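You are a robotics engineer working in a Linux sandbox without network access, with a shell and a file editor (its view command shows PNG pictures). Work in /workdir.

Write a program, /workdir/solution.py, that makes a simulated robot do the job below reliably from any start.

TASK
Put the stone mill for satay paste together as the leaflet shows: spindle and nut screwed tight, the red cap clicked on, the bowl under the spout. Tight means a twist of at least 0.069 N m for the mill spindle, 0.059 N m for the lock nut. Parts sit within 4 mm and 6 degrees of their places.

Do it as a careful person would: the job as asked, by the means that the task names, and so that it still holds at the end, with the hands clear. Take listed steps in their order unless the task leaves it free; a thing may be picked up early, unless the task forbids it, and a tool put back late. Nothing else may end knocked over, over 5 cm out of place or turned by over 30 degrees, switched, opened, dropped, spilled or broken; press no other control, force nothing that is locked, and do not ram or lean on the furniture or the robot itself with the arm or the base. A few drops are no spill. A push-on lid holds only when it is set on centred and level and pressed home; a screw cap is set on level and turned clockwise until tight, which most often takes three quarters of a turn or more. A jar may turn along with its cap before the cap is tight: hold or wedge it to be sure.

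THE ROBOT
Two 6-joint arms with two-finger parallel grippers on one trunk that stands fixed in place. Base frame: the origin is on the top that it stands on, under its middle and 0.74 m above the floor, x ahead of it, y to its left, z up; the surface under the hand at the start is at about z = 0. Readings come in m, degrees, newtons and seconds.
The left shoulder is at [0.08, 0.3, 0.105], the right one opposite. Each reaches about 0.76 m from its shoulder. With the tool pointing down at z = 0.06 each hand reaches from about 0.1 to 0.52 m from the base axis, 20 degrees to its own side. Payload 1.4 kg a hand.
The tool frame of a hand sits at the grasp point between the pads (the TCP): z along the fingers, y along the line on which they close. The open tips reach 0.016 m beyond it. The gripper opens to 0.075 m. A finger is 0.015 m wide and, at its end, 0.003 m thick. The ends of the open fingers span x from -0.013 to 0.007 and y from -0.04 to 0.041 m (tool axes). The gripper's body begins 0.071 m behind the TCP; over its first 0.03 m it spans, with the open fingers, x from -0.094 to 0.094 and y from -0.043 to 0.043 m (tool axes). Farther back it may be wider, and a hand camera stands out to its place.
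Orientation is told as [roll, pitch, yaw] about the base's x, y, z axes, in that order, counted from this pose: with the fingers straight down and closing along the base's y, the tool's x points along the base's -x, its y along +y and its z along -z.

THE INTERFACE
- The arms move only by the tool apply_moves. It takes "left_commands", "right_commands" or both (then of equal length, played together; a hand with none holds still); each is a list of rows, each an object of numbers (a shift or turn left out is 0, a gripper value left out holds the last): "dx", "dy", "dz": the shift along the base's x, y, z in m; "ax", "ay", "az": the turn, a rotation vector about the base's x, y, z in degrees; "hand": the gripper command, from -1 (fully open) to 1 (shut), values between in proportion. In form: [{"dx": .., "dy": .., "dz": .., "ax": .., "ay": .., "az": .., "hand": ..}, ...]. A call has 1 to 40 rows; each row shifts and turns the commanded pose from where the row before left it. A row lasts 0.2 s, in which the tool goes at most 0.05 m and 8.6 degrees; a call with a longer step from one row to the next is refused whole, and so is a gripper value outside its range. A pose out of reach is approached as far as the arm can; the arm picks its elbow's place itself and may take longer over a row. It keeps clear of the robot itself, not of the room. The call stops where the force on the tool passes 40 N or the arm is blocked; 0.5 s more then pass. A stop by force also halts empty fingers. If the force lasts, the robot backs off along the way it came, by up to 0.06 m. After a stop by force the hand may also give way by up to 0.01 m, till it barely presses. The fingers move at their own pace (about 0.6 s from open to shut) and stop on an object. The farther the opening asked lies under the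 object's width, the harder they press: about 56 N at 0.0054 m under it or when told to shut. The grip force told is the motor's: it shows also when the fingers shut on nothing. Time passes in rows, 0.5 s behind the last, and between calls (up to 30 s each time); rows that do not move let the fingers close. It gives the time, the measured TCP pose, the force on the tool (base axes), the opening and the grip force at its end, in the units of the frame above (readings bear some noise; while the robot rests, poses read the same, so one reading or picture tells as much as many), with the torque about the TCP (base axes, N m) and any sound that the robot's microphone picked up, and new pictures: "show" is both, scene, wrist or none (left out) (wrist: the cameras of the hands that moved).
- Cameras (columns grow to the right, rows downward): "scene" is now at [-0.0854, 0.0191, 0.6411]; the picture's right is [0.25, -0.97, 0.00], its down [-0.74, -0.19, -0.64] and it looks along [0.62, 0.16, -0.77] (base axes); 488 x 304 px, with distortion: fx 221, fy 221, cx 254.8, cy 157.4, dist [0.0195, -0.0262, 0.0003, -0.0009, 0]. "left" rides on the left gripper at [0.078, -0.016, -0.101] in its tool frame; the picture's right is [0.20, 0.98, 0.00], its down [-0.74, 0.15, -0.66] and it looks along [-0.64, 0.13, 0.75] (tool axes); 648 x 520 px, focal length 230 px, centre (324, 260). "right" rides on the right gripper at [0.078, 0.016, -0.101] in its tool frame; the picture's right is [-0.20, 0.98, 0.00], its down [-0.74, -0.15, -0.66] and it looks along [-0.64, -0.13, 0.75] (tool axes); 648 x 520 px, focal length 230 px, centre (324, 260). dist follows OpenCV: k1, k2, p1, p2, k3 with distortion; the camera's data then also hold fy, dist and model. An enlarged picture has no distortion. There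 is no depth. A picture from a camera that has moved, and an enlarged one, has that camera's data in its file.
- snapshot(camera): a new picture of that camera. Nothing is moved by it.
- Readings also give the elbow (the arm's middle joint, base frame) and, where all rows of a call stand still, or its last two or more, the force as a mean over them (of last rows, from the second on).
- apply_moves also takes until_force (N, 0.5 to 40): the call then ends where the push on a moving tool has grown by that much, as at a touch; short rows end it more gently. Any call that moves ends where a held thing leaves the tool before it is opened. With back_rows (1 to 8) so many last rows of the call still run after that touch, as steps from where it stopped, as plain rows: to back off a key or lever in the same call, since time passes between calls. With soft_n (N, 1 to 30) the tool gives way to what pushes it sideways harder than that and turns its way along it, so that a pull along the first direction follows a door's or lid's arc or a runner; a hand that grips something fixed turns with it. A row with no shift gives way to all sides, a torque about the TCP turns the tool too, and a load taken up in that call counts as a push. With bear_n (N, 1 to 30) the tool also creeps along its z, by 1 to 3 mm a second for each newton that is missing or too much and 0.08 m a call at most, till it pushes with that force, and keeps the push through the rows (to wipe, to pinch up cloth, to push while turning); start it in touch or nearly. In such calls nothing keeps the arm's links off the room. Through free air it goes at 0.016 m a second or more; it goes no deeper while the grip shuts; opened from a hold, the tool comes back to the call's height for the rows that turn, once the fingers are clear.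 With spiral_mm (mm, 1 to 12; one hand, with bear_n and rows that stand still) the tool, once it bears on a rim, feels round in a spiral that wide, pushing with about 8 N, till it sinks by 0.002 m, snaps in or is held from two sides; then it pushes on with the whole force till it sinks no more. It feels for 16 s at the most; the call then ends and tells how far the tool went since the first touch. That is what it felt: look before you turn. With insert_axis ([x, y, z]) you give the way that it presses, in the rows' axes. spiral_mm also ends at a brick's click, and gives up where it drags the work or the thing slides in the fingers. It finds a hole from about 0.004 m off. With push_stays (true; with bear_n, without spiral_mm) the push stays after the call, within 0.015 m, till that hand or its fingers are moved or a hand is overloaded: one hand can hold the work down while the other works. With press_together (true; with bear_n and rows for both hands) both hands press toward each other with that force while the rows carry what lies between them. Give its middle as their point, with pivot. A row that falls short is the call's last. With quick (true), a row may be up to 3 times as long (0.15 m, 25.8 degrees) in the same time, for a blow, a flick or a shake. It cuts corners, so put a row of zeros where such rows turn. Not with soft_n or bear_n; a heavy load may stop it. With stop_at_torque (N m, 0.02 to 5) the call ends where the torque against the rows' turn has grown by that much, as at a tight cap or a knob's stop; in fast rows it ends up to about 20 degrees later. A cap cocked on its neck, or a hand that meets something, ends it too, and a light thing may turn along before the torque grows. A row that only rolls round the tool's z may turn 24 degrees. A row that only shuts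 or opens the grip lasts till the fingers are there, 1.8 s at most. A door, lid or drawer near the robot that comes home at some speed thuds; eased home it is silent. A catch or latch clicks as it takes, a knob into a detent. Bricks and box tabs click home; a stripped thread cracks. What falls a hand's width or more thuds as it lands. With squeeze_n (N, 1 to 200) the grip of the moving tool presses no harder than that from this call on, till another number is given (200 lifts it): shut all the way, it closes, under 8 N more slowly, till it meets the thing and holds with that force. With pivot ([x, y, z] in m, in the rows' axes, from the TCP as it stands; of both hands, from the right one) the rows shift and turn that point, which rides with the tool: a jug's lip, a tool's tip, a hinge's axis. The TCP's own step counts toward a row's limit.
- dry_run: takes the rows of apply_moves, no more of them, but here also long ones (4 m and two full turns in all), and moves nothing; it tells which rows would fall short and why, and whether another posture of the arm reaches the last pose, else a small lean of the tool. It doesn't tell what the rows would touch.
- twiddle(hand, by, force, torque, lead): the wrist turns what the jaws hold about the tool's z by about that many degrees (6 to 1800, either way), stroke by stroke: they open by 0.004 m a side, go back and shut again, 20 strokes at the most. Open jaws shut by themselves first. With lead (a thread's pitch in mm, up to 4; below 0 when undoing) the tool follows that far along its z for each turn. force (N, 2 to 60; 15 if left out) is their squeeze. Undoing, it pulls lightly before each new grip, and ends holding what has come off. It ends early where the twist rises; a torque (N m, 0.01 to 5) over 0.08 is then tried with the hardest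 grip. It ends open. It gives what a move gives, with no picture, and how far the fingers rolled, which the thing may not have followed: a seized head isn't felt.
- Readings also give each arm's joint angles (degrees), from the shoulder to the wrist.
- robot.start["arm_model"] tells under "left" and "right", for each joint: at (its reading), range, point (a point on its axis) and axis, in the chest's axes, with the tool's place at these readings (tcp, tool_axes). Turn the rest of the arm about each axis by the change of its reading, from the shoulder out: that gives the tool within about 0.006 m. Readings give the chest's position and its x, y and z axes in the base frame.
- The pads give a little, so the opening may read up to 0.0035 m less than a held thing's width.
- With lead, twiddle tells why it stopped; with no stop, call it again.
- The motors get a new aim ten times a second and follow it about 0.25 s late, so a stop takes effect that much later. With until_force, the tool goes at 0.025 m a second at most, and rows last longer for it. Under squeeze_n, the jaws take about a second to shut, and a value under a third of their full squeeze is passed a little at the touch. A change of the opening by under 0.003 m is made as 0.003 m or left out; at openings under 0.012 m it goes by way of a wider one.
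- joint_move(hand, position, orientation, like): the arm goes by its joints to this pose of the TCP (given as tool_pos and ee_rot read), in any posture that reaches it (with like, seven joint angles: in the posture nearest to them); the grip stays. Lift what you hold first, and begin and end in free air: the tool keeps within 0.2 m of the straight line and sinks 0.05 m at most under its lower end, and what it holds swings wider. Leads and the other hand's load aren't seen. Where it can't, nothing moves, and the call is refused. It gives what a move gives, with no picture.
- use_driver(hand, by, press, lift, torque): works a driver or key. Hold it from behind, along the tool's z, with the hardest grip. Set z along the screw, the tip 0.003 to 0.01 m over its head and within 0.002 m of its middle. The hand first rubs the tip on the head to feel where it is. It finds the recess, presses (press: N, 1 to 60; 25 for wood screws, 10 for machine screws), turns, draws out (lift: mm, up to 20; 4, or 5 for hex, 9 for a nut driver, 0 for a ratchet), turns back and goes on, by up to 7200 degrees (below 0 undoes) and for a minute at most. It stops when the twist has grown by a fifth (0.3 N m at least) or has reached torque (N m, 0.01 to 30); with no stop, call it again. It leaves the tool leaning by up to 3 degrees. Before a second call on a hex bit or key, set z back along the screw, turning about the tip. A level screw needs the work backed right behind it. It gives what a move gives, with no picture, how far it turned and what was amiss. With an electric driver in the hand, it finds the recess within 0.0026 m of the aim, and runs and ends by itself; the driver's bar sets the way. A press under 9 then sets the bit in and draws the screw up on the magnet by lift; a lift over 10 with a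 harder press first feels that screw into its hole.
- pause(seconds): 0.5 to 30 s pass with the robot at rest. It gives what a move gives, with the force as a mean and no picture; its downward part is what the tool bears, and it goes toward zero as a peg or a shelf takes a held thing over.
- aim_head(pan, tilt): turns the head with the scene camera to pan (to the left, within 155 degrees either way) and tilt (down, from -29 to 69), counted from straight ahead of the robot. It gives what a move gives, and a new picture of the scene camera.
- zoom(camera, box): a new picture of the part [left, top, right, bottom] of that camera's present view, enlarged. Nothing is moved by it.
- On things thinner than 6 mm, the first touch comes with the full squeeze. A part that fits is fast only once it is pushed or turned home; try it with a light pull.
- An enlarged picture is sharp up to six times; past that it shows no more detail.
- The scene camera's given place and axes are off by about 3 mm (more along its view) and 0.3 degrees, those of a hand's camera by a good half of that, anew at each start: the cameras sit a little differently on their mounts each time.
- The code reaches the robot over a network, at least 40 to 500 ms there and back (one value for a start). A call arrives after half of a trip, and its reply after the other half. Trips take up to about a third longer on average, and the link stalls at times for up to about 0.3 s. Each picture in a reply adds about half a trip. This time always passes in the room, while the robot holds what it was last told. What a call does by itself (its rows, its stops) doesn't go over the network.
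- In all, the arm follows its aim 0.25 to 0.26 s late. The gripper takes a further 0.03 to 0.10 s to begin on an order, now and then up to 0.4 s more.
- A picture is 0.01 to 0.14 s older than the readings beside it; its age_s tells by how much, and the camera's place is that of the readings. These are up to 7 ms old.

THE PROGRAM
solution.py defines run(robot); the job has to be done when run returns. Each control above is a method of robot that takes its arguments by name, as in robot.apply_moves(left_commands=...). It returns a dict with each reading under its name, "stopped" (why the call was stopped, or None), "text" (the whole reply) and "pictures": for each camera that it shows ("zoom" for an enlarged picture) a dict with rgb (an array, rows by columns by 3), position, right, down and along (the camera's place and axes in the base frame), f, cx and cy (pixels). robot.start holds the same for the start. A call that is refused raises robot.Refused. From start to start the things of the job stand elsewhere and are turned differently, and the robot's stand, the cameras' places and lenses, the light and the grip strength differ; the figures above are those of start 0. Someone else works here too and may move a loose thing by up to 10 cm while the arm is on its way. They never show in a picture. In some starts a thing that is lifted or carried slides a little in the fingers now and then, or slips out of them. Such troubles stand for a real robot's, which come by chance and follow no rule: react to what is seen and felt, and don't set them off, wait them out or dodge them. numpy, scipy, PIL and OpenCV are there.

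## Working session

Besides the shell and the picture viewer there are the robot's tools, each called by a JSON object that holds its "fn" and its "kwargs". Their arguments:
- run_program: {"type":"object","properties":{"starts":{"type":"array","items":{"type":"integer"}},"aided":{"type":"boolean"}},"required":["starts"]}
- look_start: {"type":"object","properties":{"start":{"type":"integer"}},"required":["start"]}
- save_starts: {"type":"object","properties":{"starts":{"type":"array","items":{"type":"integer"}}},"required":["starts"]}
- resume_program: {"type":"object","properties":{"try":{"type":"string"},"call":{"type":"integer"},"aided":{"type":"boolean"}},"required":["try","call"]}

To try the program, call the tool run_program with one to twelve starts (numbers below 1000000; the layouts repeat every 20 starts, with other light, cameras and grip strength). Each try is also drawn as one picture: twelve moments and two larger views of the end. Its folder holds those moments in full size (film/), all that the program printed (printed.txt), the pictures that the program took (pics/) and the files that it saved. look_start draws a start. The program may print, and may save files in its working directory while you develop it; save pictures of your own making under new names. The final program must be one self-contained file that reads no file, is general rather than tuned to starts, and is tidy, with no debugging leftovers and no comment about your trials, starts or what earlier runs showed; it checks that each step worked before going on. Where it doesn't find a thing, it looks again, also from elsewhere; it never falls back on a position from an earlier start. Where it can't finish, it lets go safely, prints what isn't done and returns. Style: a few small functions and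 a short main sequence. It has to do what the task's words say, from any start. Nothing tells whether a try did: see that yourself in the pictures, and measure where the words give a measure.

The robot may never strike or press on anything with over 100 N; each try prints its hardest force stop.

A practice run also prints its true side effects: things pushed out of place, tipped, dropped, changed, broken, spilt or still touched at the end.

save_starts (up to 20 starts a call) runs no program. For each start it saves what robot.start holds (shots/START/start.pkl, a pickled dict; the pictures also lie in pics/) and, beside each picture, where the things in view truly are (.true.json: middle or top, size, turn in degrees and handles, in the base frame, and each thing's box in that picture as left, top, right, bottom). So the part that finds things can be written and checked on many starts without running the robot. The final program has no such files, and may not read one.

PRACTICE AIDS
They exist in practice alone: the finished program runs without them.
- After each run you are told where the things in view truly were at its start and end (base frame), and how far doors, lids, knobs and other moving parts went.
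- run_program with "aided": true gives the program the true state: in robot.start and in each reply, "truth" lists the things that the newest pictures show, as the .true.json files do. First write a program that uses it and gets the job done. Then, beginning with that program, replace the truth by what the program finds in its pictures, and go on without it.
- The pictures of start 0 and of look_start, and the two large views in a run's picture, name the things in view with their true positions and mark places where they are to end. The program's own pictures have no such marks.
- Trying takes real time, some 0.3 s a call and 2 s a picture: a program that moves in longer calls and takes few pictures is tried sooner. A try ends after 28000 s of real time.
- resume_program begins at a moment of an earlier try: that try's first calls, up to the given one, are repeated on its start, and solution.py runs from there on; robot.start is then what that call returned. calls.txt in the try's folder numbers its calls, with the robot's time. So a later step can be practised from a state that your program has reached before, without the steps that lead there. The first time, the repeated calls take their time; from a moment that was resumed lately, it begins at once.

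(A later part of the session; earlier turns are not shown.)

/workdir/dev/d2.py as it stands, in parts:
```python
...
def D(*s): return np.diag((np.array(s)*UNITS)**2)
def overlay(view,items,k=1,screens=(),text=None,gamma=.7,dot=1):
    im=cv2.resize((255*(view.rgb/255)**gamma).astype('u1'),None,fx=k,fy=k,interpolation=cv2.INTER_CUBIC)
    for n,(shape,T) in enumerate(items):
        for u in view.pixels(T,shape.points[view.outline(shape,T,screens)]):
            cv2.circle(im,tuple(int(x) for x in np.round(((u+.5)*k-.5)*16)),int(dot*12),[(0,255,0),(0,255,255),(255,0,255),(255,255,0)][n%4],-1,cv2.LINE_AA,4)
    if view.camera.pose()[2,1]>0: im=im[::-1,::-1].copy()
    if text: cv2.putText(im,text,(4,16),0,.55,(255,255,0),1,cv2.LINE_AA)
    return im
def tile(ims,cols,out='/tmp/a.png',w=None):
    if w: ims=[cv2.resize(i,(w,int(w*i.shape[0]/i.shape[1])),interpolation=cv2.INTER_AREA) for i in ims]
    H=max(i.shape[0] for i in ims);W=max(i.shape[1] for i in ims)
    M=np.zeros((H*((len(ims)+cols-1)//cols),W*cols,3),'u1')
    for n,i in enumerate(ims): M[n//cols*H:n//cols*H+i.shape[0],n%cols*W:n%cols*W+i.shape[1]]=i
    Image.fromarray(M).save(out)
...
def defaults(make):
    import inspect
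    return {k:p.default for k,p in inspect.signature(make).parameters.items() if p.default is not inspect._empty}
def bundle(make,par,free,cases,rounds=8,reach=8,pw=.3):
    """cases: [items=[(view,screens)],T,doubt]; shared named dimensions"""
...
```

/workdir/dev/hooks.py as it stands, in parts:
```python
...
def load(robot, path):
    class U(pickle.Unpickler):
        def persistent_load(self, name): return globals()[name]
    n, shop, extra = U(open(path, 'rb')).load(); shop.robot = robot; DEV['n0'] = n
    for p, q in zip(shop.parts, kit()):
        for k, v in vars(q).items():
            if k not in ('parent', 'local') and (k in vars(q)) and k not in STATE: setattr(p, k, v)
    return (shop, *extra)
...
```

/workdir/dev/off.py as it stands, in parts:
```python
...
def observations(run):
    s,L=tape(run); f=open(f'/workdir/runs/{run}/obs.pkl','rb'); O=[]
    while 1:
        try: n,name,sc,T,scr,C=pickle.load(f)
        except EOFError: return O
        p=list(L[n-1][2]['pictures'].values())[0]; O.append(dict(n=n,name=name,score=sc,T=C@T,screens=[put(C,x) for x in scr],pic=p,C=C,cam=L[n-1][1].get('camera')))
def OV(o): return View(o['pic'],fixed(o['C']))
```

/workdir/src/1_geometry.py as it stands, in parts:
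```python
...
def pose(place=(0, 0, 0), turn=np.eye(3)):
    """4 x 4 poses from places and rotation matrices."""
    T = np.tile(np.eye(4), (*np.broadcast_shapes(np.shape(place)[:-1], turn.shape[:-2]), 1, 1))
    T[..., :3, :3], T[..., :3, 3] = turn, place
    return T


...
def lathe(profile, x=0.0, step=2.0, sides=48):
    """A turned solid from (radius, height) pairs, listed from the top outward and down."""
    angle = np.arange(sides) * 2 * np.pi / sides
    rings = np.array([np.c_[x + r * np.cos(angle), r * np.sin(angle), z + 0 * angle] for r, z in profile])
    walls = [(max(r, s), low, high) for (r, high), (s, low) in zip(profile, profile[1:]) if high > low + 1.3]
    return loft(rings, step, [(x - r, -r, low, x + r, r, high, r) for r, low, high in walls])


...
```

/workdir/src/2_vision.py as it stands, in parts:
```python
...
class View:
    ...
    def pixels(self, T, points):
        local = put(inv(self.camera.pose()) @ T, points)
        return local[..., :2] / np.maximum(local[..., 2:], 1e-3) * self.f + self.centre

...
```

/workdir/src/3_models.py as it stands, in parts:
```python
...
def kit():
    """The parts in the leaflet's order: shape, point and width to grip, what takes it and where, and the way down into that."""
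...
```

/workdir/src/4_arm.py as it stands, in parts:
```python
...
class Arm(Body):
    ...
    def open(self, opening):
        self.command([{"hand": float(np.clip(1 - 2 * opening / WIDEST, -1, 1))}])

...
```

```bash
cd /workdir && cat src/5_shop.py src/6_skills.py dev/hooks.py dev/t4.py
```

```text
# ---------------------------------------------------------------- the workplace

class Shop:
    """The robot and all that stands around it."""

    def __init__(self, robot):
        self.robot, self.belief, self.random = robot, Belief(), np.random.default_rng(0)
        self.arms = [Arm(self, name) for name in ("left", "right")]
        self.lenses = robot.start["pictures"]
        self.neck = self.belief.fix(Body(), None, camera_pose(self.lenses["scene"]), np.zeros(6))
        self.head = self.belief.fix(Body("scene"), self.neck, self.neck.pose(), (3, 3, 4, 0.3, 0.3, 0.3))
        self.things = {thing.name: thing for thing in [Body("mill", MILL), Body("board", BOARD), *kit()]}
        self.mill, self.board, *self.parts = self.things.values()

    def known(self):
        return [thing for thing in self.things.values() if thing in self.belief.cells]

    def picture(self, camera, points=None):
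        """A new view; with points, enlarged on them."""
        if points is None:
            return View(self.robot.snapshot(camera=camera.name)["pictures"][camera.name], camera)
        lens = self.lenses[camera.name]
        size, local = np.array(lens["rgb"].shape[1::-1]), put(inv(camera.pose()), points)
        pixels = (local[:, :2] / local[:, 2:].clip(0.01) * lens["f"] + (lens["cx"], lens["cy"])).clip(0, size)
        box = (size * np.clip(1.2 * (np.ptp(pixels, axis=0) / size).max(), 0.2 if camera is self.head else 0.33, 0.8)).astype(int)
        corner = ((pixels.min(0) + pixels.max(0) - box) / 2).clip(0, size - box).astype(int)
        return View(self.robot.zoom(camera=camera.name, box=np.r_[corner, corner + box].tolist())["pictures"]["zoom"], camera)

    def screens(self, view, body):
        """The triangles of all that may hide a body."""
        others = [(thing.shape, thing.pose()) for thing in self.known() + [arm.hand for arm in self.arms] if thing is not body]
        others += [(CARRIAGE, arm.hand.pose()) for arm in self.arms]
        return [put(T, shape.triangles) for shape, T in others if view.shows(view.pixels(T, shape.points[::9])).any()]

    def measure(self, view, body, least=0.38):
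        return self.belief.measure(view, body, self.screens(view, body), least) >= least

    def clearances(self, arm, centres, radii, ignore=()):
        """How far sets of balls on an arm keep from each block of the surroundings, with the blocks as the first axis."""
        y = -arm.side * 0.3
        robot = np.array([(-0.07, -0.07, 0, 0.07, 0.07, 0.7, 0.07), (-0.01, -0.37, 0, 0.13, -0.23, 0.15, 0.07), (-0.01, 0.23, 0, 0.13, 0.37, 0.15, 0.07),
                          (-0.1, y - 0.07, 0, 0.15, y + 0.07, 0.5, 0), (0.1, y - 0.1, 0.27, 0.42, y + 0.1, 0.55, 0), (-2, -2, -1, 2, 2, 0, 0)])
        solids = [(np.eye(4), robot)]
        if self.board in self.belief.cells:
            solids += [(self.board.pose() @ pose((0, 0.195, 0), about(0, -35 * DEG)), np.array([(-0.35, 0, 0, 0.35, 0.2, 0.4, 0)])),
                       (self.board.pose(), np.array([(-1, -1, 0, -0.6, 1, 1, 0)]))]
        solids += [(thing.pose(), thing.shape.blocks) for thing in self.known() if thing is not arm.held and thing not in ignore]
        gaps = []
        for T, blocks in solids:
            local = put(inv(T), centres).astype("f4")
            near = (distances(local, [np.r_[blocks[:, :3].min(0), blocks[:, 3:6].max(0), 0]])[0] - radii < 0.04)
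            apart = np.full((len(blocks), *near.shape), 0.04, "f4")
            apart[:, near] = distances(local[near], blocks) - np.broadcast_to(radii, near.shape)[near]
            gaps.append(apart.min(-1))
        return np.concatenate(gaps)

    def awkwardness(self, arm, hands, opening, lift, ignore=()):
        """A cost for each pose of the hand and the way down to it: infinite where it cannot be."""
        _, first, same = np.unique(np.round(hands.reshape(-1, 16) * 2000 + 0.123), axis=0, return_index=True, return_inverse=True)
        q = arm.solve(raised(hands.reshape(-1, 4, 4)[first], np.c_[[0, lift]]))
        cost = arm.strain(q).mean(0)
        free = np.isfinite(cost)
        if free.any():
            gaps = self.clearances(arm, *arm.balls(q[0, free], opening), ignore)
            cost[free] += np.where(gaps.min(0) > -0.3 * MM, 2 * ((1 - gaps / 0.012).clip(0) ** 2).sum(0), np.inf)
        return cost[same.ravel()].reshape(hands.shape[:-2])


# ---------------------------------------------------------------- handling

SPINS = np.arange(-180, 180, 10) * DEG
LEANS = np.arange(20, 115, 7.5) * DEG


def corners(body):
    return put(body.pose(), body.shape.points[::7])


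def park(shop, arm):
    arm.travel(arm.rest)


def calibrate(shop, arm):
    """Learn where the fingers are for the camera, and the joints' offsets, from a few looks at the mill."""
    middle = shop.mill.pose()[:3, 3]
    toward = np.arctan2(*(middle - arm.foot[:3, 3])[1::-1])
    for turn, lean, back, height in ((0, 40, 0.12, 0.13), (35, 25, 0.08, 0.09), (-35, 30, 0.06, 0.09)):
        heading = toward + turn * DEG
        arm.travel(pose(middle + (-back * np.cos(heading), -back * np.sin(heading), height), aim(heading, lean * DEG)))
        view = shop.picture(arm.camera)
        shop.measure(view, shop.mill)
        shop.measure(view, shop.board)
        shop.measure(shop.picture(arm.camera, put(arm.hand.pose(), [(0, -0.05, 0.02), (0, 0.05, -0.03)])), arm.hand)
    park(shop, arm)


def grasps(part):
    """Poses of the hand on a part, in its frame."""
    return pose(part.hold, aim(SPINS[:, None], LEANS).reshape(-1, 3, 3)) @ pose(-PINCH)


def hover(part):
    return max(0.05, part.height - part.hold[2] + 0.025)


def span(part):
    return min(WIDEST, part.width + 0.022)


def seat(shop, part, spin=0.0, out=0.0):
    """A part's pose in its seat, or some way out of it."""
    return shop.things[part.host].pose() @ part.seat @ pose(out * part.way, about(2, spin))


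def offset(shop, part):
    """How far a part is out of its seat, and how it is turned in it."""
    T = inv(seat(shop, part)) @ part.pose()
    return T[:3, 3] @ part.way, np.arctan2(T[1, 0], T[0, 0])


def plan(shop, part):
    """The arm, grasp and final spin that best take a part from where it is to its seat."""
    options, choices = grasps(part), []
    for arm in shop.arms:
        taking = shop.awkwardness(arm, part.pose() @ options, span(part), hover(part))
        index = np.flatnonzero(np.isfinite(taking))
        if len(index):
            cost = taking[index] + shop.awkwardness(arm, seat(shop, part, SPINS)[:, None] @ options[index], part.width + 0.012, part.entry + 0.025, [part])
            cost += part.keyed * (np.abs(SPINS) + 0.7 * (SPINS != 0))[:, None]
            spin, best = np.unravel_index(np.argmin(cost), cost.shape)
            choices.append((cost.min(), arm, options[index[best]], SPINS[spin]))
    cost, *choice = min(choices, key=lambda c: c[0], default=[np.inf])
    if not np.isfinite(cost):
        raise Trouble("no way to hold it")
    return choice


def look(shop, arm, part, wide=True):
    """See a part closely through the hand's camera, after a wide look that pins the camera down."""
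    if wide:
        view = shop.picture(arm.camera)
        for body in (shop.mill, shop.board):
            shop.measure(view, body)
    return shop.measure(shop.picture(arm.camera, corners(part)), part)


def holds(arm, part):
    return abs(arm.opening - part.width + 1.5 * MM) < 3.5 * MM


def grab(shop, arm, part, squeeze):
    """Shut the fingers on a part; they centre it and square it between them."""
    arm.shut(squeeze)
    if not holds(arm, part):
        raise Trouble("the fingers missed it")
    T = inv(arm.hand.pose()) @ part.pose()
    up = unit(T[:3, 2] * (1, 0, 1))
    side = unit(np.cross(up, T[:3, 0]))
    T = pose(put(T, part.hold) * (1, 0, 1), np.c_[np.cross(side, up), side, up]) @ pose(-part.hold)
    shop.belief.fix(part, arm.hand, arm.hand.pose() @ T, (0.7, 0.25, 0.7, 0.4, 1.5, 0.4), arm.hand.pose() @ pose(PINCH))
    shop.belief.loosen(part, (0, 0, 0, 0, 0, 2 * part.keyed), part.pose() @ pose(part.hold))
    arm.held = part


def approach(shop, arm, part, grasp):
    """Bring the open fingers round a part, looking at it on the way."""
    arm.open(span(part))
    arm.travel(raised(part.pose() @ grasp, hover(part)))
    for share in (0.4, 0, 0):
        if not look(shop, arm, part, share > 0):
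            raise Trouble("it is not where it was")
        arm.settle(raised(part.pose() @ grasp, share * hover(part)), 2 * MM if share else 0.9 * MM)


def take(shop, arm, part, grasp):
    approach(shop, arm, part, grasp)
    grab(shop, arm, part, part.squeeze)
    arm.settle(raised(arm.hand.pose(), hover(part)), 8 * MM)


def watch(shop, arm, part):
    """See how a held part sits in the fingers and over its seat, through the hand's camera and the head's."""
    if not holds(arm, part):
        raise Trouble("it slipped out of the fingers")
    shop.belief.loosen(part, (0.7, 0.1, 0.7, 0.1, 1.5, 0.1), arm.hand.pose() @ pose(PINCH))
    guide = shop.parts[0] if part.host == "mill" and part.name not in ("spindle", "bowl") else shop.things[part.host]
    points = np.r_[corners(part), put(seat(shop, part, 0, part.entry), np.r_[np.eye(3), -np.eye(3)] * 0.02)]
    shop.measure(shop.picture(arm.camera), shop.mill)
    seen = False
    for camera in (arm.camera, shop.head):
        view = shop.picture(camera, points)
        for body in dict.fromkeys([shop.mill, guide]):
            shop.measure(view, body)
        seen |= shop.measure(view, part)
    return seen


def bring(shop, arm, part, spin):
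    """Bring a held part right over its seat."""
    def over(height):
        return raised(seat(shop, part, spin, part.entry), height) @ inv(part.local)

    arm.travel(over(0.03))
    for height in (0.012, 0.004, 0.002):
        watch(shop, arm, part)
        arm.settle(over(height))


def feed(shop, arm, part, spin, push=12 * MM):
    """Feed a held part toward its seat till it stalls with the command some way ahead; return how far out it still is."""
    way, step = seat(shop, part)[:3, :3] @ part.way, 5 * MM
    for _ in range(40):
        before = offset(shop, part)[0]
        if arm.follow(arm.solve(seat(shop, part, spin, before - step) @ inv(part.local)), 3 * MM)["stopped"]:
            break
        out = offset(shop, part)[0]
        say('feed', out / MM, -arm.pressure() @ way / MM, gap(seat(shop, part, spin, out), part.pose()) / UNITS)
        if before - out < 1 * MM and -arm.pressure() @ way > push:
            break
        step = np.clip(min(out, 2 * (part.entry - out)), 6 * MM, 14 * MM)
    return offset(shop, part)[0]


def let_go(shop, arm, part):
    """Open the fingers round a part that its seat has taken."""
    T = seat(shop, part, *offset(shop, part)[::-1])
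    shop.belief.fix(part, shop.things[part.host], T, (0.4, 0.4, 2.5, 1.5, 1.5, 2 * part.keyed))
    arm.held = None
    arm.relax()
    arm.open(part.width + 0.012)


def sweep(shop, arm, part):
    """The clockwise run of spins through which the hand can turn a held part with ease."""
    out, spin = offset(shop, part)
    spins = spin + np.arange(150, -151, -7.5) * DEG
    cost = shop.awkwardness(arm, seat(shop, part, spins, out) @ inv(part.local), part.width + 0.01, 0, [part])
    easy = cost < cost.min() + 0.6
    runs = np.cumsum(~easy)
    return spins[easy & (runs == np.bincount(runs[easy]).argmax())]


def screw(shop, arm, part):
    """Start a held part on its thread, and turn it stroke by stroke till it is tight."""
    spins, grasp = sweep(shop, arm, part), inv(part.local)

    def stroke():
        return seat(shop, part, spins, offset(shop, part)[0]) @ grasp

    path = arm.solve(stroke())
    arm.follow(path[np.abs(path - arm.q).sum(1).argmin()::-1])
    arm.follow(path, stop_at_torque=0.12)
    arm.relax()
    before = offset(shop, part)[0]
    arm.follow(arm.solve(raised(arm.hand.pose(), 16 * MM)), 5 * MM)
    say('pull', before / MM, offset(shop, part)[0] / MM)
    if offset(shop, part)[0] > before + 7 * MM:
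        return False
    arm.relax()
    let_go(shop, arm, part)
    stops = 0
    for count in range(45):
        path = arm.solve(stroke())
        back = path[np.abs(path - arm.q).sum(1).argmin()::-1]
        arm.follow(back)
        if count % 4 == 0 or stops:
            shop.belief.loosen(part, (0, 0, 1.5, 0, 0, 0))
            look(shop, arm, part)
            truth(shop, part)
        if stops >= 2:
            return True
        arm.settle(stroke()[0], 1.5 * MM)
        arm.shut(part.squeeze)
        stops = stops + 1 if arm.follow(path[1:], stop_at_torque=0.12)["stopped"] else 0
        arm.relax()
        arm.open(part.width + 0.012)


def inspect(shop, camera, part):
    """Look at a fitted part, and at the stone and the crank, which any touch may have turned or tipped."""
    turning = [other for other in shop.parts if other.keyed and other.parent is shop.mill]
    view = shop.picture(camera, np.concatenate([corners(other) for other in [part, *turning]]))
    shop.measure(view, shop.mill)
    return {other: shop.measure(view, other) for other in [*turning, part]}[part]


def withdraw(shop, arm, part):
    """Take the open fingers off a fitted part by the way it came, and look at it."""
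    away = pose(seat(shop, part)[:3, :3] @ part.way * max(part.entry, 0.02)) @ arm.hand.pose()
    arm.follow(arm.solve(np.array([away, raised(away, 0.03)])), 0.012)
    for other in shop.parts:
        if other.keyed and other.parent is shop.mill:
            shop.belief.loosen(other, (0.3, 0.3, 0, 0, 0, 3))
            shop.belief.loosen(other, (0, 0, 0, 0, 4 * (other.name == "crank arm"), 0), other.pose() @ pose((25.8 * MM, 0, 0)))
    shop.measure(shop.picture(arm.camera), shop.mill)
    inspect(shop, arm.camera, part)
    park(shop, arm)
    inspect(shop, shop.head, part)
    for other in shop.parts:
        if other is part or other.keyed and other.parent is shop.mill: truth(shop, other)


def swing(shop, part, handle):
    """Turn the stone or the crank on the spindle, by a handle, toward the spout: as far as one grasp gets it."""
    spin = offset(shop, part)[1]
    spins = np.linspace(spin, 0, 2 + int(abs(spin) / (7.5 * DEG)))
    options, choices = grasps(handle), []
    hands = seat(shop, part, spins)[:, None] @ inv(part.pose()) @ handle.pose() @ options
    for arm in shop.arms:
        worst = np.maximum.accumulate(shop.awkwardness(arm, hands, span(handle), hover(handle), [part, handle]))
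        cost = worst + 2 * np.abs(spins)[:, None] + (spins != 0)[:, None]
        end, best = np.unravel_index(np.argmin(cost), cost.shape)
        choices.append((cost.min(), arm, end, options[best]))
    _, arm, end, grasp = min(choices, key=lambda c: c[0])
    say('SWING', part.name, arm.name, spin / DEG, spins[end] / DEG)
    approach(shop, arm, handle, grasp)
    arm.shut(20)
    hands = seat(shop, part, np.linspace(offset(shop, part)[1], spins[end], end + 2)) @ inv(part.pose()) @ arm.hand.pose()
    arm.follow(arm.solve(hands), 0.01)
    arm.settle(hands[-1], 1 * MM)
    shop.belief.fix(part, shop.mill, seat(shop, part, spins[end]), (0.4, 0.4, 0.3, 0.5, 0.5, 3))
    arm.relax()
    arm.open(span(handle))
    withdraw(shop, arm, part)


def install(shop, part):
    arm, grasp, spin = plan(shop, part)
    say('PLAN', part.name, arm.name, spin / DEG, 'lean %.0f' % (np.arccos(-grasp[2, 2]) / DEG), arm.solve(part.pose() @ grasp) / DEG)
    take(shop, arm, part, grasp)
    bring(shop, arm, part, spin)
    truth(shop, part)
    out = feed(shop, arm, part, spin, 0.06 if part.name == "red cap" else 0.012)
    watch(shop, arm, part)
    truth(shop, part)
    if part.name in ("spindle", "lock nut"):
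        screw(shop, arm, part)
    else:
        let_go(shop, arm, part)
    withdraw(shop, arm, part)
    for _ in range(5):
        if part.keyed and abs(offset(shop, part)[1]) > 1.5 * DEG:
            swing(shop, part, part)




# ================= dev hooks
import pickle, time, os, traceback
np.set_printoptions(precision=2, suppress=True, linewidth=200)
class Logged:
    def __init__(self, robot):
        self._r, self.start, self.n, self.truth, self.clock, self.log = robot, robot.start, 0, {}, 0, open('log.txt', 'w')
        self.obs = open('obs.pkl', 'wb'); self.tape = open('tape.pkl', 'wb'); pickle.dump(robot.start, self.tape)
        self.Refused = robot.Refused; self.keep(robot.start)
    def keep(self, r):
        for t in r.get('truth', []): self.truth[t['name']] = t
    def __getattr__(self, name):
        if name.startswith('_'): raise AttributeError(name)
        def call(**kw):
            r = getattr(self._r, name)(**kw); self.n += 1; self.keep(r); self.clock = r.get('clock', self.clock); self.last = r
            pickle.dump((name, kw, r), self.tape); self.tape.flush()
            if name == 'apply_moves':
                h = 'left' if 'left_commands' in kw else 'right'; rows = kw[h + '_commands']
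                extra = [l for l in r['text'].split('\n') if not l.startswith(('clock', 'left_', 'right_', 'chest', 'head pan', 'left joints', 'right joints', 'truth', 'true'))]
                say('  mv', h[0], len(rows), np.array([sum(x.get(k, 0) for x in rows) for k in ('dx', 'dy', 'dz')]) * 1e3, {k: v for k, v in kw.items() if 'commands' not in k} or '',
                    'p', np.array(r[h + '_tool_pos']) * 1e3, 'F', r[h + '_contact_force'], 'Mz', r[h + '_moment'][2], 'o %.1f' % (r[h + '_opening'] * 1e3), r[h + '_gripper_force'], ' | '.join(extra)[:400])
            return r
        return call
DEV = {}
def say(*a):
    R = DEV['robot']; print('%d %.0fs' % (R.n, R.clock), *a, file=R.log, flush=True)
def tell(*a):
    say(*a); print(*a)
_measure = Belief.measure
def measure_logged(self, view, body, screens=(), least=0.45):
    before = inv(view.camera.pose()) @ body.pose(); s = _measure(self, view, body, screens, least); T = body.pose()
    g = gap(before, inv(view.camera.pose()) @ T) / UNITS
    say('see', view.camera.name, 'f%.0f' % view.f, body.name, '%.2f' % s, g, 'MISS' if s < least else '')
    if not hasattr(view, 'im'): view.im = (255 * (view.rgb / 255) ** .7).astype('u1'); view.n = DEV['robot'].n
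    for u in view.pixels(T, body.shape.points[view.outline(body.shape, T, screens)]):
        cv2.circle(view.im, tuple(int(x) for x in np.round(u * 16)), 13, (0, 255, 0) if s >= least else (255, 0, 255), -1, cv2.LINE_AA, 4)
    C = inv(view.camera.pose())
    if body.name not in ('mill', 'board', 'fingers'): pickle.dump((view.n, body.name, s, C @ T, [put(C, x).astype('f4') for x in screens], view.camera.pose()), DEV['robot'].obs); DEV['robot'].obs.flush()
    cv2.imwrite('ov_%04d.jpg' % view.n, (view.im if view.camera.name == 'scene' else view.im[::-1, ::-1])[..., ::-1])
    return s
Belief.measure = measure_logged
def save(shop, tag, *extra):
    R = shop.robot; shop.robot = None; lenses = shop.lenses
    names = {k: v for k, v in globals().items() if isinstance(v, type)}
    def enc(o):
        return o
    import copyreg, io
    class P(pickle.Pickler):
        def persistent_id(self, o):
            if isinstance(o, type) and names.get(o.__name__) is o and o.__name__ in ('Shop', 'Arm', 'Body', 'Part', 'Belief', 'Shape', 'View'): return o.__name__
    P(open('state_%s.pkl' % tag, 'wb')).dump((R.n + DEV.get('n0', 0), shop, extra)); shop.robot = R
    say('SAVED', tag, 'call', R.n + DEV.get('n0', 0))
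def load(robot, path):
    class U(pickle.Unpickler):
        def persistent_load(self, name): return globals()[name]
    n, shop, extra = U(open(path, 'rb')).load(); shop.robot = robot; DEV['n0'] = n
    for p, q in zip(shop.parts, kit()):
        for k, v in vars(q).items():
            if k not in ('parent', 'local') and (k in vars(q)) and k not in STATE: setattr(p, k, v)
    return (shop, *extra)
STATE = ('parent', 'local', 'done', 'lost')
NAMES = {'spindle': 'mill spindle', 'brass ring': 'brass bearing ring', 'upper stone': 'upper millstone', 'red cap': 'grip cap', 'bowl': 'small blue bowl'}
def aided_survey(shop):
    R = shop.robot
    for arm in shop.arms:
        arm.follow(arm.solve(raised(arm.hand.pose(), .04))); arm.follow(np.linspace(arm.q, arm.solve(arm.rest), 8)[1:])
    shop.neck.local = camera_pose(R.aim_head(pan=0, tilt=55)['pictures']['scene']); t = R.truth; Z = about(2, -90 * DEG)
    shop.belief.fix(shop.mill, None, pose(np.array(t['stone mill base']['centre']) + [0, .045, .045], Z), (1, 1, .3, .05, .05, .3))
    shop.belief.fix(shop.board, None, pose((*t['stone mill board']['centre'][:2], 0), Z), (1, 1, .3, .05, .05, .3))
    for p in shop.parts:
        x = t[NAMES.get(p.name, p.name)]
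        T = pose((*x['centre'][:2], x['foot_top_z'][0]), about(2, x['yaw'] * DEG)) @ pose((-.045 * (p.name == 'crank arm'), 0, 0))
        shop.belief.fix(p, None, T, (1.5, 1.5, .5, .5, .5, 2 if p.name in ('crank arm', 'upper stone') else 0))
    shop.measure(shop.picture(shop.head, corners(shop.mill)), shop.mill)
def run(robot):
    DEV['robot'] = robot = Logged(robot)
    try: trial(robot)
    except Exception: tell(traceback.format_exc()[-700:])
def truth(shop, part):
    t = shop.robot.truth.get(NAMES.get(part.name, part.name)); c = put(part.pose(), (.045 * (part.name == 'crank arm'), 0, part.height / 2))
    if t: say('TRUTH', part.name, t['centre'], t['yaw'], t['tilt'], 'belief', c * 1e3, 'out %.1f spin %.1f' % (offset(shop, part)[0] / MM, offset(shop, part)[1] / DEG))
def trial(robot):
    shop, = load(robot, '/workdir/runs/RUN/state_pFROM.pkl')
    for i, part in enumerate(shop.parts):
        if i < FROM: continue
        save(shop, 'p%d' % i)
        install(shop, part)
```

```bash
cd /workdir; ls dev runs runs/017_start12 | head -100; cat dev/off.py dev/d2.py dev/e4.py
```

```text
dev:
a1.py
a10.py
a11.py
a2.py
a3.py
a4.py
a5.py
a6.py
a7.py
a8.py
a9.py
b1.py
b2.py
b3.py
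b4.py
b5.py
b6.py
b7.py
b8.py
b9.py
c1.py
c2.py
calib.pkl
d2.py
dbg.py
e1.py
e2.py
e3.py
e4.py
e5.py
e6.py
e7.py
exp1.py
geo.py
hooks.py
kin.py
kin2.py
mill0.py
off.py
t1.py
t2.py
t3.py
t4.py
t5.py

runs:
002_start0
003_start0
004_start0
005_start0
006_start15
006_start17
006_start4
006_start8
007_start0
007_start1
007_start2
007_start3
007_start4
007_start5
007_start6
007_start7
007_start8
007_start9
008_start10
008_start11
008_start12
008_start13
008_start14
008_start15
008_start16
008_start17
008_start18
008_start19
008_start5
008_start7
009_start12
010_start12
011_start12
012_start12
013_start12
014_start12
015_start12
016_start12
017_start12

runs/017_start12:
calls.txt
film
film.png
log.txt
obs.pkl
ov_0003.jpg
ov_0004.jpg
ov_0006.jpg
ov_0011.jpg
ov_0016.jpg
ov_0017.jpg
ov_0018.jpg
from d2 import *
exec(open('/workdir/dev/hooks.py').read().split('def run(')[0].replace('Belief.measure = measure_logged',''))
import time
def say(*a): pass
class Still:
    def __init__(s,start): s.start=start
def truth_shop(s):
    """a shop with the parts of layout s at their true places (tilts ignored)"""
    start=pickle.load(open(f'/workdir/shots/{s}/start.pkl','rb')); shop=Shop(Still(start)); t=survey(s)[1]; Z=about(2,-90*DEG)
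    shop.belief.fix(shop.mill,None,pose(np.array(t['stone mill base']['centre'])+[0,.045,.045],Z),np.ones(6))
    shop.belief.fix(shop.board,None,pose((*t['stone mill board']['centre'][:2],0),Z),np.ones(6))
    for p in shop.parts:
        x=t.get(NAMES.get(p.name,p.name))
        if x: shop.belief.fix(p,None,pose((*x['centre'][:2],x['centre'][2]-p.height/2),about(2,x['yaw']*DEG))@pose((-.045*(p.name=='crank arm'),0,0)),np.ones(6))
    return shop,t
def seated(shop,p): shop.belief.fix(p,shop.things[p.host],seat(shop,p),np.ones(6))
def tape(run):
    f=open(f'/workdir/runs/{run}/tape.pkl','rb'); s=pickle.load(f); L=[]
    while 1:
        try: L.append(pickle.load(f))
        except EOFError: return s,L
def observations(run):
    s,L=tape(run); f=open(f'/workdir/runs/{run}/obs.pkl','rb'); O=[]
    while 1:
        try: n,name,sc,T,scr,C=pickle.load(f)
        except EOFError: return O
        p=list(L[n-1][2]['pictures'].values())[0]; O.append(dict(n=n,name=name,score=sc,T=C@T,screens=[put(C,x) for x in scr],pic=p,C=C,cam=L[n-1][1].get('camera')))
def OV(o): return View(o['pic'],fixed(o['C']))
import glob,pickle,sys
from PIL import Image
for _f in sorted(glob.glob('/workdir/src/[1-9]_*.py')): exec(compile(open(_f).read(),_f,'exec'))
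np.set_printoptions(precision=2,suppress=True,linewidth=200)
def fixed(T):
    b=Body(); b.local=T; return b
def V(p): return View(p,fixed(camera_pose(p)))
def D(*s): return np.diag((np.array(s)*UNITS)**2)
def overlay(view,items,k=1,screens=(),text=None,gamma=.7,dot=1):
    im=cv2.resize((255*(view.rgb/255)**gamma).astype('u1'),None,fx=k,fy=k,interpolation=cv2.INTER_CUBIC)
    for n,(shape,T) in enumerate(items):
        for u in view.pixels(T,shape.points[view.outline(shape,T,screens)]):
            cv2.circle(im,tuple(int(x) for x in np.round(((u+.5)*k-.5)*16)),int(dot*12),[(0,255,0),(0,255,255),(255,0,255),(255,255,0)][n%4],-1,cv2.LINE_AA,4)
    if view.camera.pose()[2,1]>0: im=im[::-1,::-1].copy()
    if text: cv2.putText(im,text,(4,16),0,.55,(255,255,0),1,cv2.LINE_AA)
    return im
def tile(ims,cols,out='/tmp/a.png',w=None):
    if w: ims=[cv2.resize(i,(w,int(w*i.shape[0]/i.shape[1])),interpolation=cv2.INTER_AREA) for i in ims]
    H=max(i.shape[0] for i in ims);W=max(i.shape[1] for i in ims)
    M=np.zeros((H*((len(ims)+cols-1)//cols),W*cols,3),'u1')
    for n,i in enumerate(ims): M[n//cols*H:n//cols*H+i.shape[0],n%cols*W:n%cols*W+i.shape[1]]=i
    Image.fromarray(M).save(out)
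def survey(s):
    f=glob.glob(f'/workdir/runs/00[78]_start{s}/log.pkl')[-1]; log=pickle.load(open(f,'rb')); truth={}
    for t,r in log[:18]:
        for x in r.get('truth',[]): truth[x['name']]=x
    return [r['pictures']['zoom'] for t,r in log if t=='survey'],truth
def defaults(make):
    import inspect
    return {k:p.default for k,p in inspect.signature(make).parameters.items() if p.default is not inspect._empty}
def bundle(make,par,free,cases,rounds=8,reach=8,pw=.3):
    """cases: [items=[(view,screens)],T,doubt]; shared named dimensions"""
    par=dict(par); p0=dict(par)
    for c in cases:
        if len(c)<4: c.append(c[1])
    for it in range(rounds):
        rr=max(2.5,reach*(1-it/(rounds-1))**1.5); sh=make(**par); Ds=[]
        for k in free:
            for e in (1e-4,-1e-4):
                s2=make(**{**par,k:par[k]+e})
                if s2.points.shape==sh.points.shape: break
            Ds.append((s2.points-sh.points)/e if s2.points.shape==sh.points.shape else 0*sh.points)
        H=np.eye(len(free))*pw; g=pw*np.array([p0[k]-par[k] for k in free]); sc=[]; back=[]
        for c in cases:
            items,T,sp,T0=c; rows=[]
            for v,scr in items:
                idx=v.outline(sh,T,scr)
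                if len(idx)<3: continue
                px,n,A=v.trace(sh,T,idx); off,cl=v.edges_near(px,n,rr); w=cl/(1+(off/(rr*.6))**2)**2*min(1,60/len(idx))
                rows.append(np.c_[A,np.stack([(d[idx]*A[:,:3]).sum(1) for d in Ds],1),off,w,cl*np.exp(-(off/1.5)**2)])
            R=np.vstack(rows); A,B,off,w=R[:,:6],R[:,6:-3],R[:,-3],R[:,-2]; sc.append(R[:,-1].mean()); K=inv(sp)
            Haa=(A.T*w)@A+K; Hab=(A.T*w)@B; ga=(A.T*w)@off+K@gap(T,T0)
            H+=(B.T*w)@B-Hab.T@np.linalg.solve(Haa,Hab); g+=(B.T*w)@off-Hab.T@np.linalg.solve(Haa,ga); back.append((Haa,Hab,ga))
        d=np.linalg.solve(H,g)
        for k,x in zip(free,d): par[k]+=x
        for c,(Haa,Hab,ga) in zip(cases,back): c[1]=moved(c[1],np.linalg.solve(Haa,ga-Hab@d))
    sd=np.sqrt(np.diag(np.linalg.inv(H)))
    print(', '.join('%s=%.2f(%.2f)'%(k,par[k],s) for k,s in zip(free,sd))); print('scores',np.array(sc)[:24])
    return par
from off import *
O=[o for r in ('011_start12','012_start12') for o in observations(r) if o['name']=='spindle']
print([(o['n'],o['cam'][0],round(o['score'],2)) for o in O[:14]],len(O))
def spindle(t=3.8,c=.8,s=76.5,sc=1.2,r=6,b=10,bc=.6,tc=.6):
    return lathe([(0,92),(t-c,92),(t,92-c),(t,s),(r-sc,s),(r,s-sc),(r,b+bc),(r-bc,b),(t,b),(t,tc),(t-tc,0),(0,0)],step=3)
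sel=O[:12:1]+O[-12::2]
cases=[[[(OV(o),o['screens'])],o['T'],D(1,1,1,.5,.5,.01)] for o in sel]
par=bundle(spindle,defaults(spindle),list(defaults(spindle)),cases,reach=10,pw=2)
ims=[]
for i in (0,4,7,-1):
    v,scr=cases[i][0][0]; im=overlay(v,[(spindle(**par),cases[i][1])],k=2,screens=scr,dot=1); px=v.pixels(cases[i][1],spindle().points)*2; px=np.array(im.shape[1::-1])-px
    a=(px.min(0)-30).clip(0).astype(int); b=(px.max(0)+30).astype(int); ims.append(im[a[1]:b[1],a[0]:b[0]])
tile(ims,4)
```

View /workdir/start0/pics/000_scene.png

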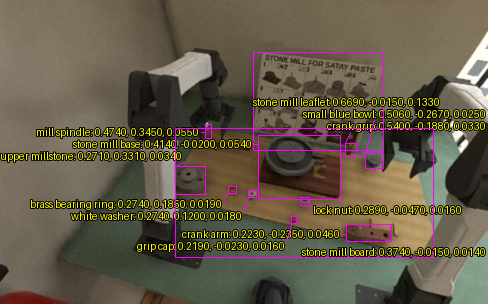

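```bash
cd /workdir && cat > dev/f1.py <<'E'
from off import *
O=observations('017_start12')
for name in ('drive peg','lock nut','crank grip','white washer'):
    print(name,[(o['n'],o['cam'][0],round(o['score'],2),int(o['pic']['f'])) for o in O if o['name']==name])
def crop(o,shape,k=3,m=25,dots=True):
    v=OV(o); im=overlay(v,[(shape,o['T'])] if dots else [],k=k,screens=o['screens'],dot=1); px=v.pixels(o['T'],shape.points)*k
    if v.camera.pose()[2,1]>0: px=np.array(im.shape[1::-1])-px
    a=(px.min(0)-m*k).clip(0).astype(int); b=(px.max(0)+m*k).astype(int); return im[a[1]:b[1],a[0]:b[0]]
K={p.name:p for p in kit()}
ims=[]
for name in ('drive peg','lock nut','crank grip'):
    L=[o for o in O if o['name']==name]
    for o in L[:4]: 
        im=crop(o,K[name].shape); ims.append(cv2.resize(im,(int(im.shape[1]*380/max(im.shape[:2])),int(im.shape[0]*380/max(im.shape[:2]))),interpolation=cv2.INTER_AREA))
tile(ims,4)
E
python3 dev/f1.py; python3 - <<'E'
import json,glob
t=json.load(open(glob.glob('/workdir/shots/12/pics/*scene*.true.json')[0]))
for x in (t if isinstance(t,list) else t['things']): print({k:v for k,v in x.items() if k not in('box',)})
E
```

```text
drive peg [(52, 'l', np.float64(0.64), 700), (54, 'l', np.float64(0.64), 700), (57, 'l', np.float64(0.7), 700), (66, 'l', np.float64(0.66), 500), (67, 's', np.float64(0.51), 1257), (76, 'l', np.float64(0.7), 637), (77, 's', np.float64(0.33), 1257), (84, 'l', np.float64(0.68), 700), (85, 's', np.float64(0.41), 1257), (97, 'l', np.float64(0.5), 700), (98, 's', np.float64(0.32), 1257), (103, 'l', np.float64(0.63), 389), (105, 's', np.float64(0.15), 1257)]
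lock nut [(167, 'r', np.float64(0.67), 700), (169, 'r', np.float64(0.66), 700), (171, 'r', np.float64(0.73), 700), (181, 'r', np.float64(0.66), 700), (182, 's', np.float64(0.33), 1259), (191, 'r', np.float64(0.63), 700), (192, 's', np.float64(0.19), 1259), (201, 'r', np.float64(0.58), 700), (202, 's', np.float64(0.2), 1259), (215, 'r', np.float64(0.6), 700), (216, 's', np.float64(0.34), 1259), (226, 'r', np.float64(0.61), 700), (276, 'r', np.float64(0.6), 700), (314, 'r', np.float64(0.16), 700), (328, 'r', np.float64(0.11), 700), (378, 'r', np.float64(0.59), 700), (428, 'r', np.float64(0.7), 700), (458, 'r', np.float64(0.44), 700), (496, 'r', np.float64(0.38), 700), (527, 'r', np.float64(0.26), 700), (536, 'r', np.float64(0.44), 700), (539, 'r', np.float64(0.56), 308), (541, 's', np.float64(0.27), 1257)]
crank grip [(545, 'r', np.float64(0.64), 700), (548, 'r', np.float64(0.66), 700), (551, 'r', np.float64(0.51), 700), (560, 'r', np.float64(0.79), 598), (561, 's', np.float64(0.74), 1257), (566, 'r', np.float64(0.77), 700), (567, 's', np.float64(0.28), 1257), (570, 'r', np.float64(0.68), 700), (571, 's', np.float64(0.28), 1257), (583, 'r', np.float64(0.75), 700), (584, 's', np.float64(0.51), 1257), (589, 'r', np.float64(0.36), 300)]
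white washer [(109, 'r', np.float64(0.96), 700), (112, 'r', np.float64(0.92), 700), (115, 'r', np.float64(0.92), 700), (122, 'r', np.float64(0.64), 700), (123, 's', np.float64(0.85), 1259), (132, 'r', np.float64(0.62), 700), (133, 's', np.float64(0.6), 1259), (140, 'r', np.float64(0.69), 700), (141, 's', np.float64(0.77), 1259), (155, 'r', 0.0, 700), (156, 's', 0.0, 1259), (161, 'r', np.float64(0.59), 421), (163, 's', np.float64(0.84), 1257)]
{'name': 'brass bearing ring', 'centre': [0.274, 0.235, 0.019], 'size': [0.026, 0.026, 0.005], 'yaw': -90.0, 'tilt': 0, 'foot_top_z': [0.016, 0.021]}
{'name': 'upper millstone', 'centre': [0.407, 0.292, 0.034], 'size': [0.094, 0.094, 0.049], 'yaw': 86.0, 'tilt': 0, 'foot_top_z': [0.009, 0.058]}
{'name': 'crank arm', 'centre': [0.317, -0.204, 0.044], 'size': [0.122, 0.028, 0.069], 'yaw': 137.0, 'tilt': 0, 'foot_top_z': [0.009, 0.078]}
{'name': 'drive peg', 'centre': [0.463, 0.191, 0.036], 'size': [0.016, 0.016, 0.053], 'yaw': -110.0, 'tilt': 0, 'foot_top_z': [0.009, 0.062]}
{'name': 'white washer', 'centre': [0.274, 0.17, 0.018], 'size': [0.025, 0.025, 0.004], 'yaw': -90.0, 'tilt': 0, 'foot_top_z': [0.016, 0.02]}
{'name': 'crank grip', 'centre': [0.538, -0.23, 0.033], 'size': [0.024, 0.024, 0.048], 'yaw': -24.0, 'tilt': 0, 'foot_top_z': [0.009, 0.057]}
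{'name': 'feed hopper', 'centre': [0.431, 0.478, 0.03], 'size': [0.038, 0.038, 0.06], 'yaw': -41.0, 'tilt': 0, 'foot_top_z': [0.0, 0.06]}
{'name': 'small blue bowl', 'centre': [0.516, -0.161, 0.025], 'size': [0.056, 0.056, 0.032], 'yaw': 113.0, 'tilt': 0, 'foot_top_z': [0.009, 0.041]}
{'name': 'lock nut', 'centre': [0.145, 0.149, 0.007], 'size': [0.027, 0.027, 0.014], 'yaw': 54.0, 'tilt': 0, 'foot_top_z': [0.0, 0.014]}
{'name': 'grip cap', 'centre': [0.217, 0.034, 0.016], 'size': [0.018, 0.018, 0.014], 'yaw': -125.0, 'tilt': 0, 'foot_top_z': [0.009, 0.023]}
{'name': 'stone mill base', 'centre': [0.414, 0.03, 0.054], 'size': [0.27, 0.17, 0.09], 'yaw': -90.0, 'tilt': 0, 'foot_top_z': [0.009, 0.099]}
{'name': 'stone mill board', 'centre': [0.374, 0.035, 0.014], 'size': [0.82, 0.34, 0.027], 'yaw': -90.0, 'tilt': 0, 'foot_top_z': [0.0, 0.027]}
{'name': 'stone mill leaflet', 'centre': [0.669, 0.035, 0.133], 'size': [0.42, 0.193, 0.265], 'yaw': -90.0, 'tilt': 0, 'foot_top_z': [0.0, 0.265]}
```

View /tmp/a.png

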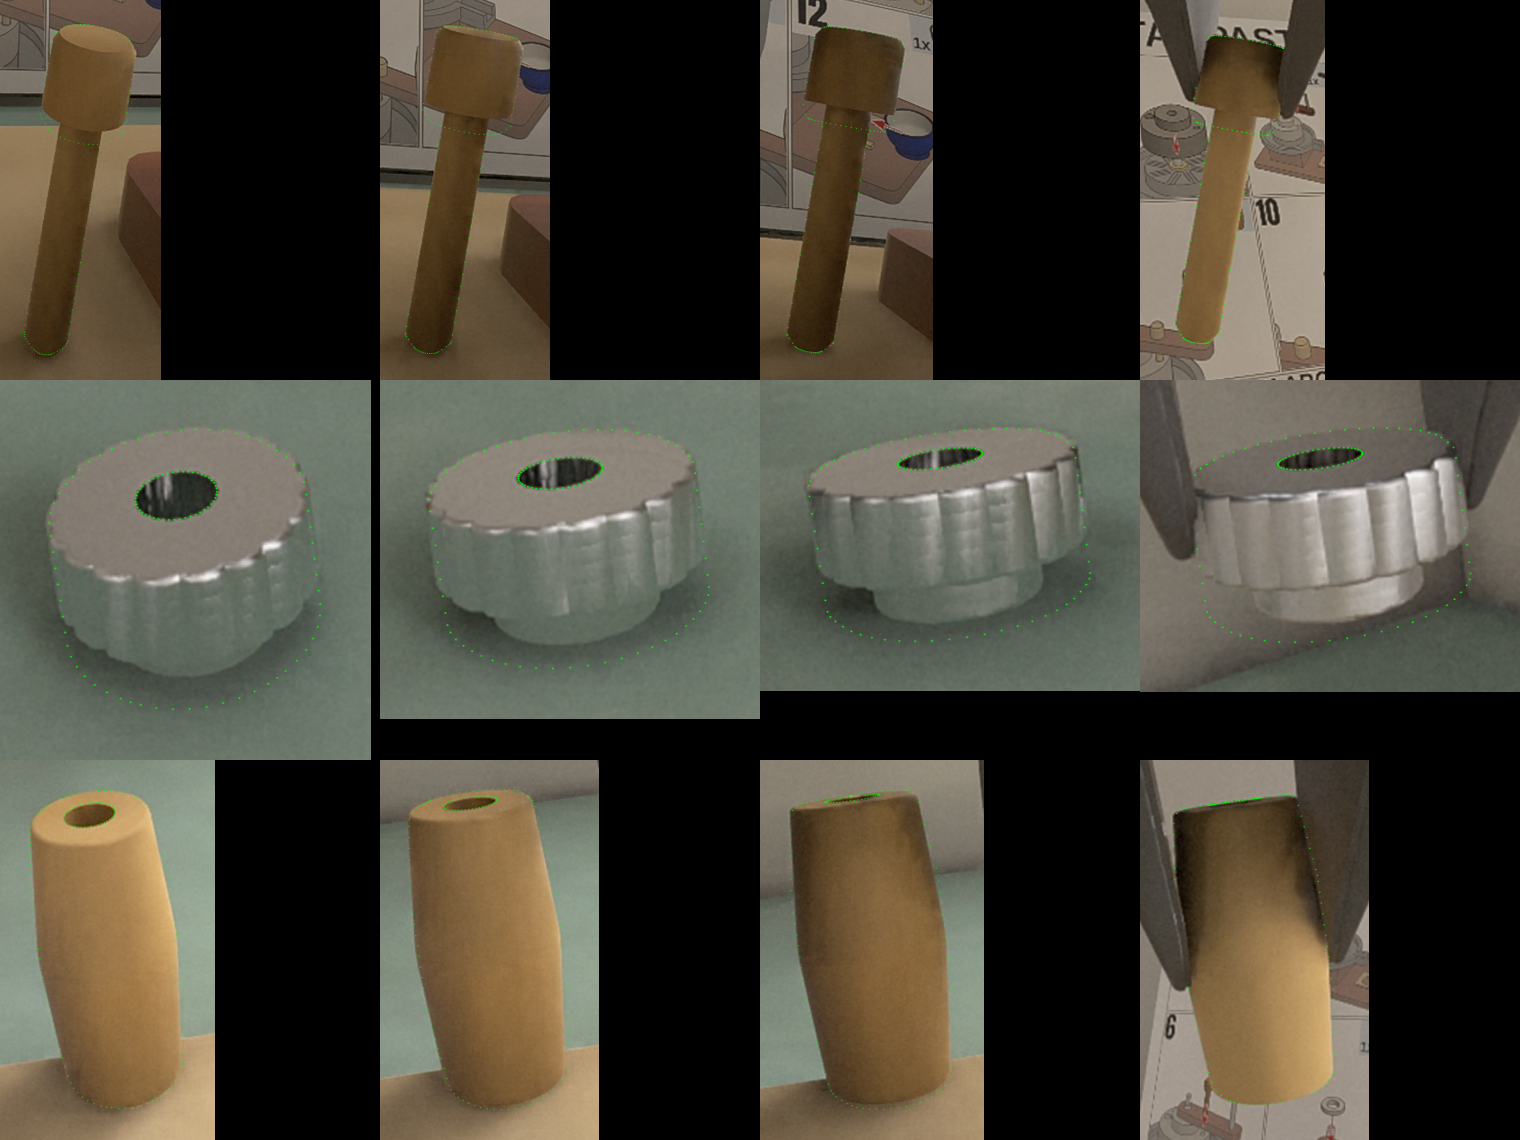

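```bash
cd /workdir && cat > dev/f2.py <<'E'
from off import *
O=observations('017_start12')
def crop(v,T,shape,scr,k=3,m=25):
    im=overlay(v,[(shape,T)],k=k,screens=scr,dot=1.5); px=v.pixels(T,shape.points)*k
    if v.camera.pose()[2,1]>0: px=np.array(im.shape[1::-1])-px
    a=(px.min(0)-m*k).clip(0).astype(int); b=(px.max(0)+m*k).astype(int); im= im[a[1]:b[1],a[0]:b[0]]
    return cv2.resize(im,(int(im.shape[1]*380/max(im.shape[:2])),int(im.shape[0]*380/max(im.shape[:2]))),interpolation=cv2.INTER_AREA)
def peg(c=1.2,h=40.5,hc=.4,r=4,tc=1.2,tr=3,R=8): return lathe([(0,53),(R-c,53),(R,53-c),(R,h+hc),(R-hc,h),(r,h),(r,tc),(tr,0),(0,0)])
def nut(i=4.2,R=13.2,c=.5,b=4.5,r=9,bc=.3): return lathe([(i,7),(i,14),(R-c,14),(R,14-c),(R,b+c),(R-c,b),(r,b),(r,bc),(r-bc,0),(i,0),(i,7)])
def grip(i=4.45,r=10,c=1,R=12,m=3): return lathe([(i,24),(i,48),(r-c,48),(r,48-c),(R,24+m),(R,24-m),(r,c),(r-c,0),(i,0),(i,24)])
ims=[]
for name,mk,ns in (('drive peg',peg,(52,54,57,66,76,84)),('lock nut',nut,(167,169,171,181,191,201)),('crank grip',grip,(545,548,551,560,566,583))):
    sel=[o for o in O if o['name']==name and o['n'] in ns]
    cases=[[[(OV(o),o['screens'])],o['T'],D(1,1,1,1,1,.01)] for o in sel]
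    par=bundle(mk,defaults(mk),list(defaults(mk)),cases,reach=12,pw=1)
    for c in cases[1:5]: ims.append(crop(c[0][0][0],c[1],mk(**par),c[0][0][1]))
tile(ims,4)
E
python3 dev/f2.py
```

```text
c=1.10(0.13), h=40.01(0.06), hc=0.12(0.14), r=3.90(0.02), tc=1.90(0.14), tr=2.60(0.11), R=7.85(0.05)
scores [0.87 0.87 0.93 0.87 0.89 0.84]
i=4.18(0.04), R=13.54(0.06), c=0.63(0.10), b=4.94(0.07), r=8.45(0.08), bc=0.51(0.11)
scores [0.84 0.84 0.87 0.85 0.83 0.79]
i=4.31(0.07), r=10.45(0.04), c=1.01(0.09), R=12.18(0.06), m=2.38(0.67)
scores [0.89 0.89 0.83 0.89 0.87 0.86]
```

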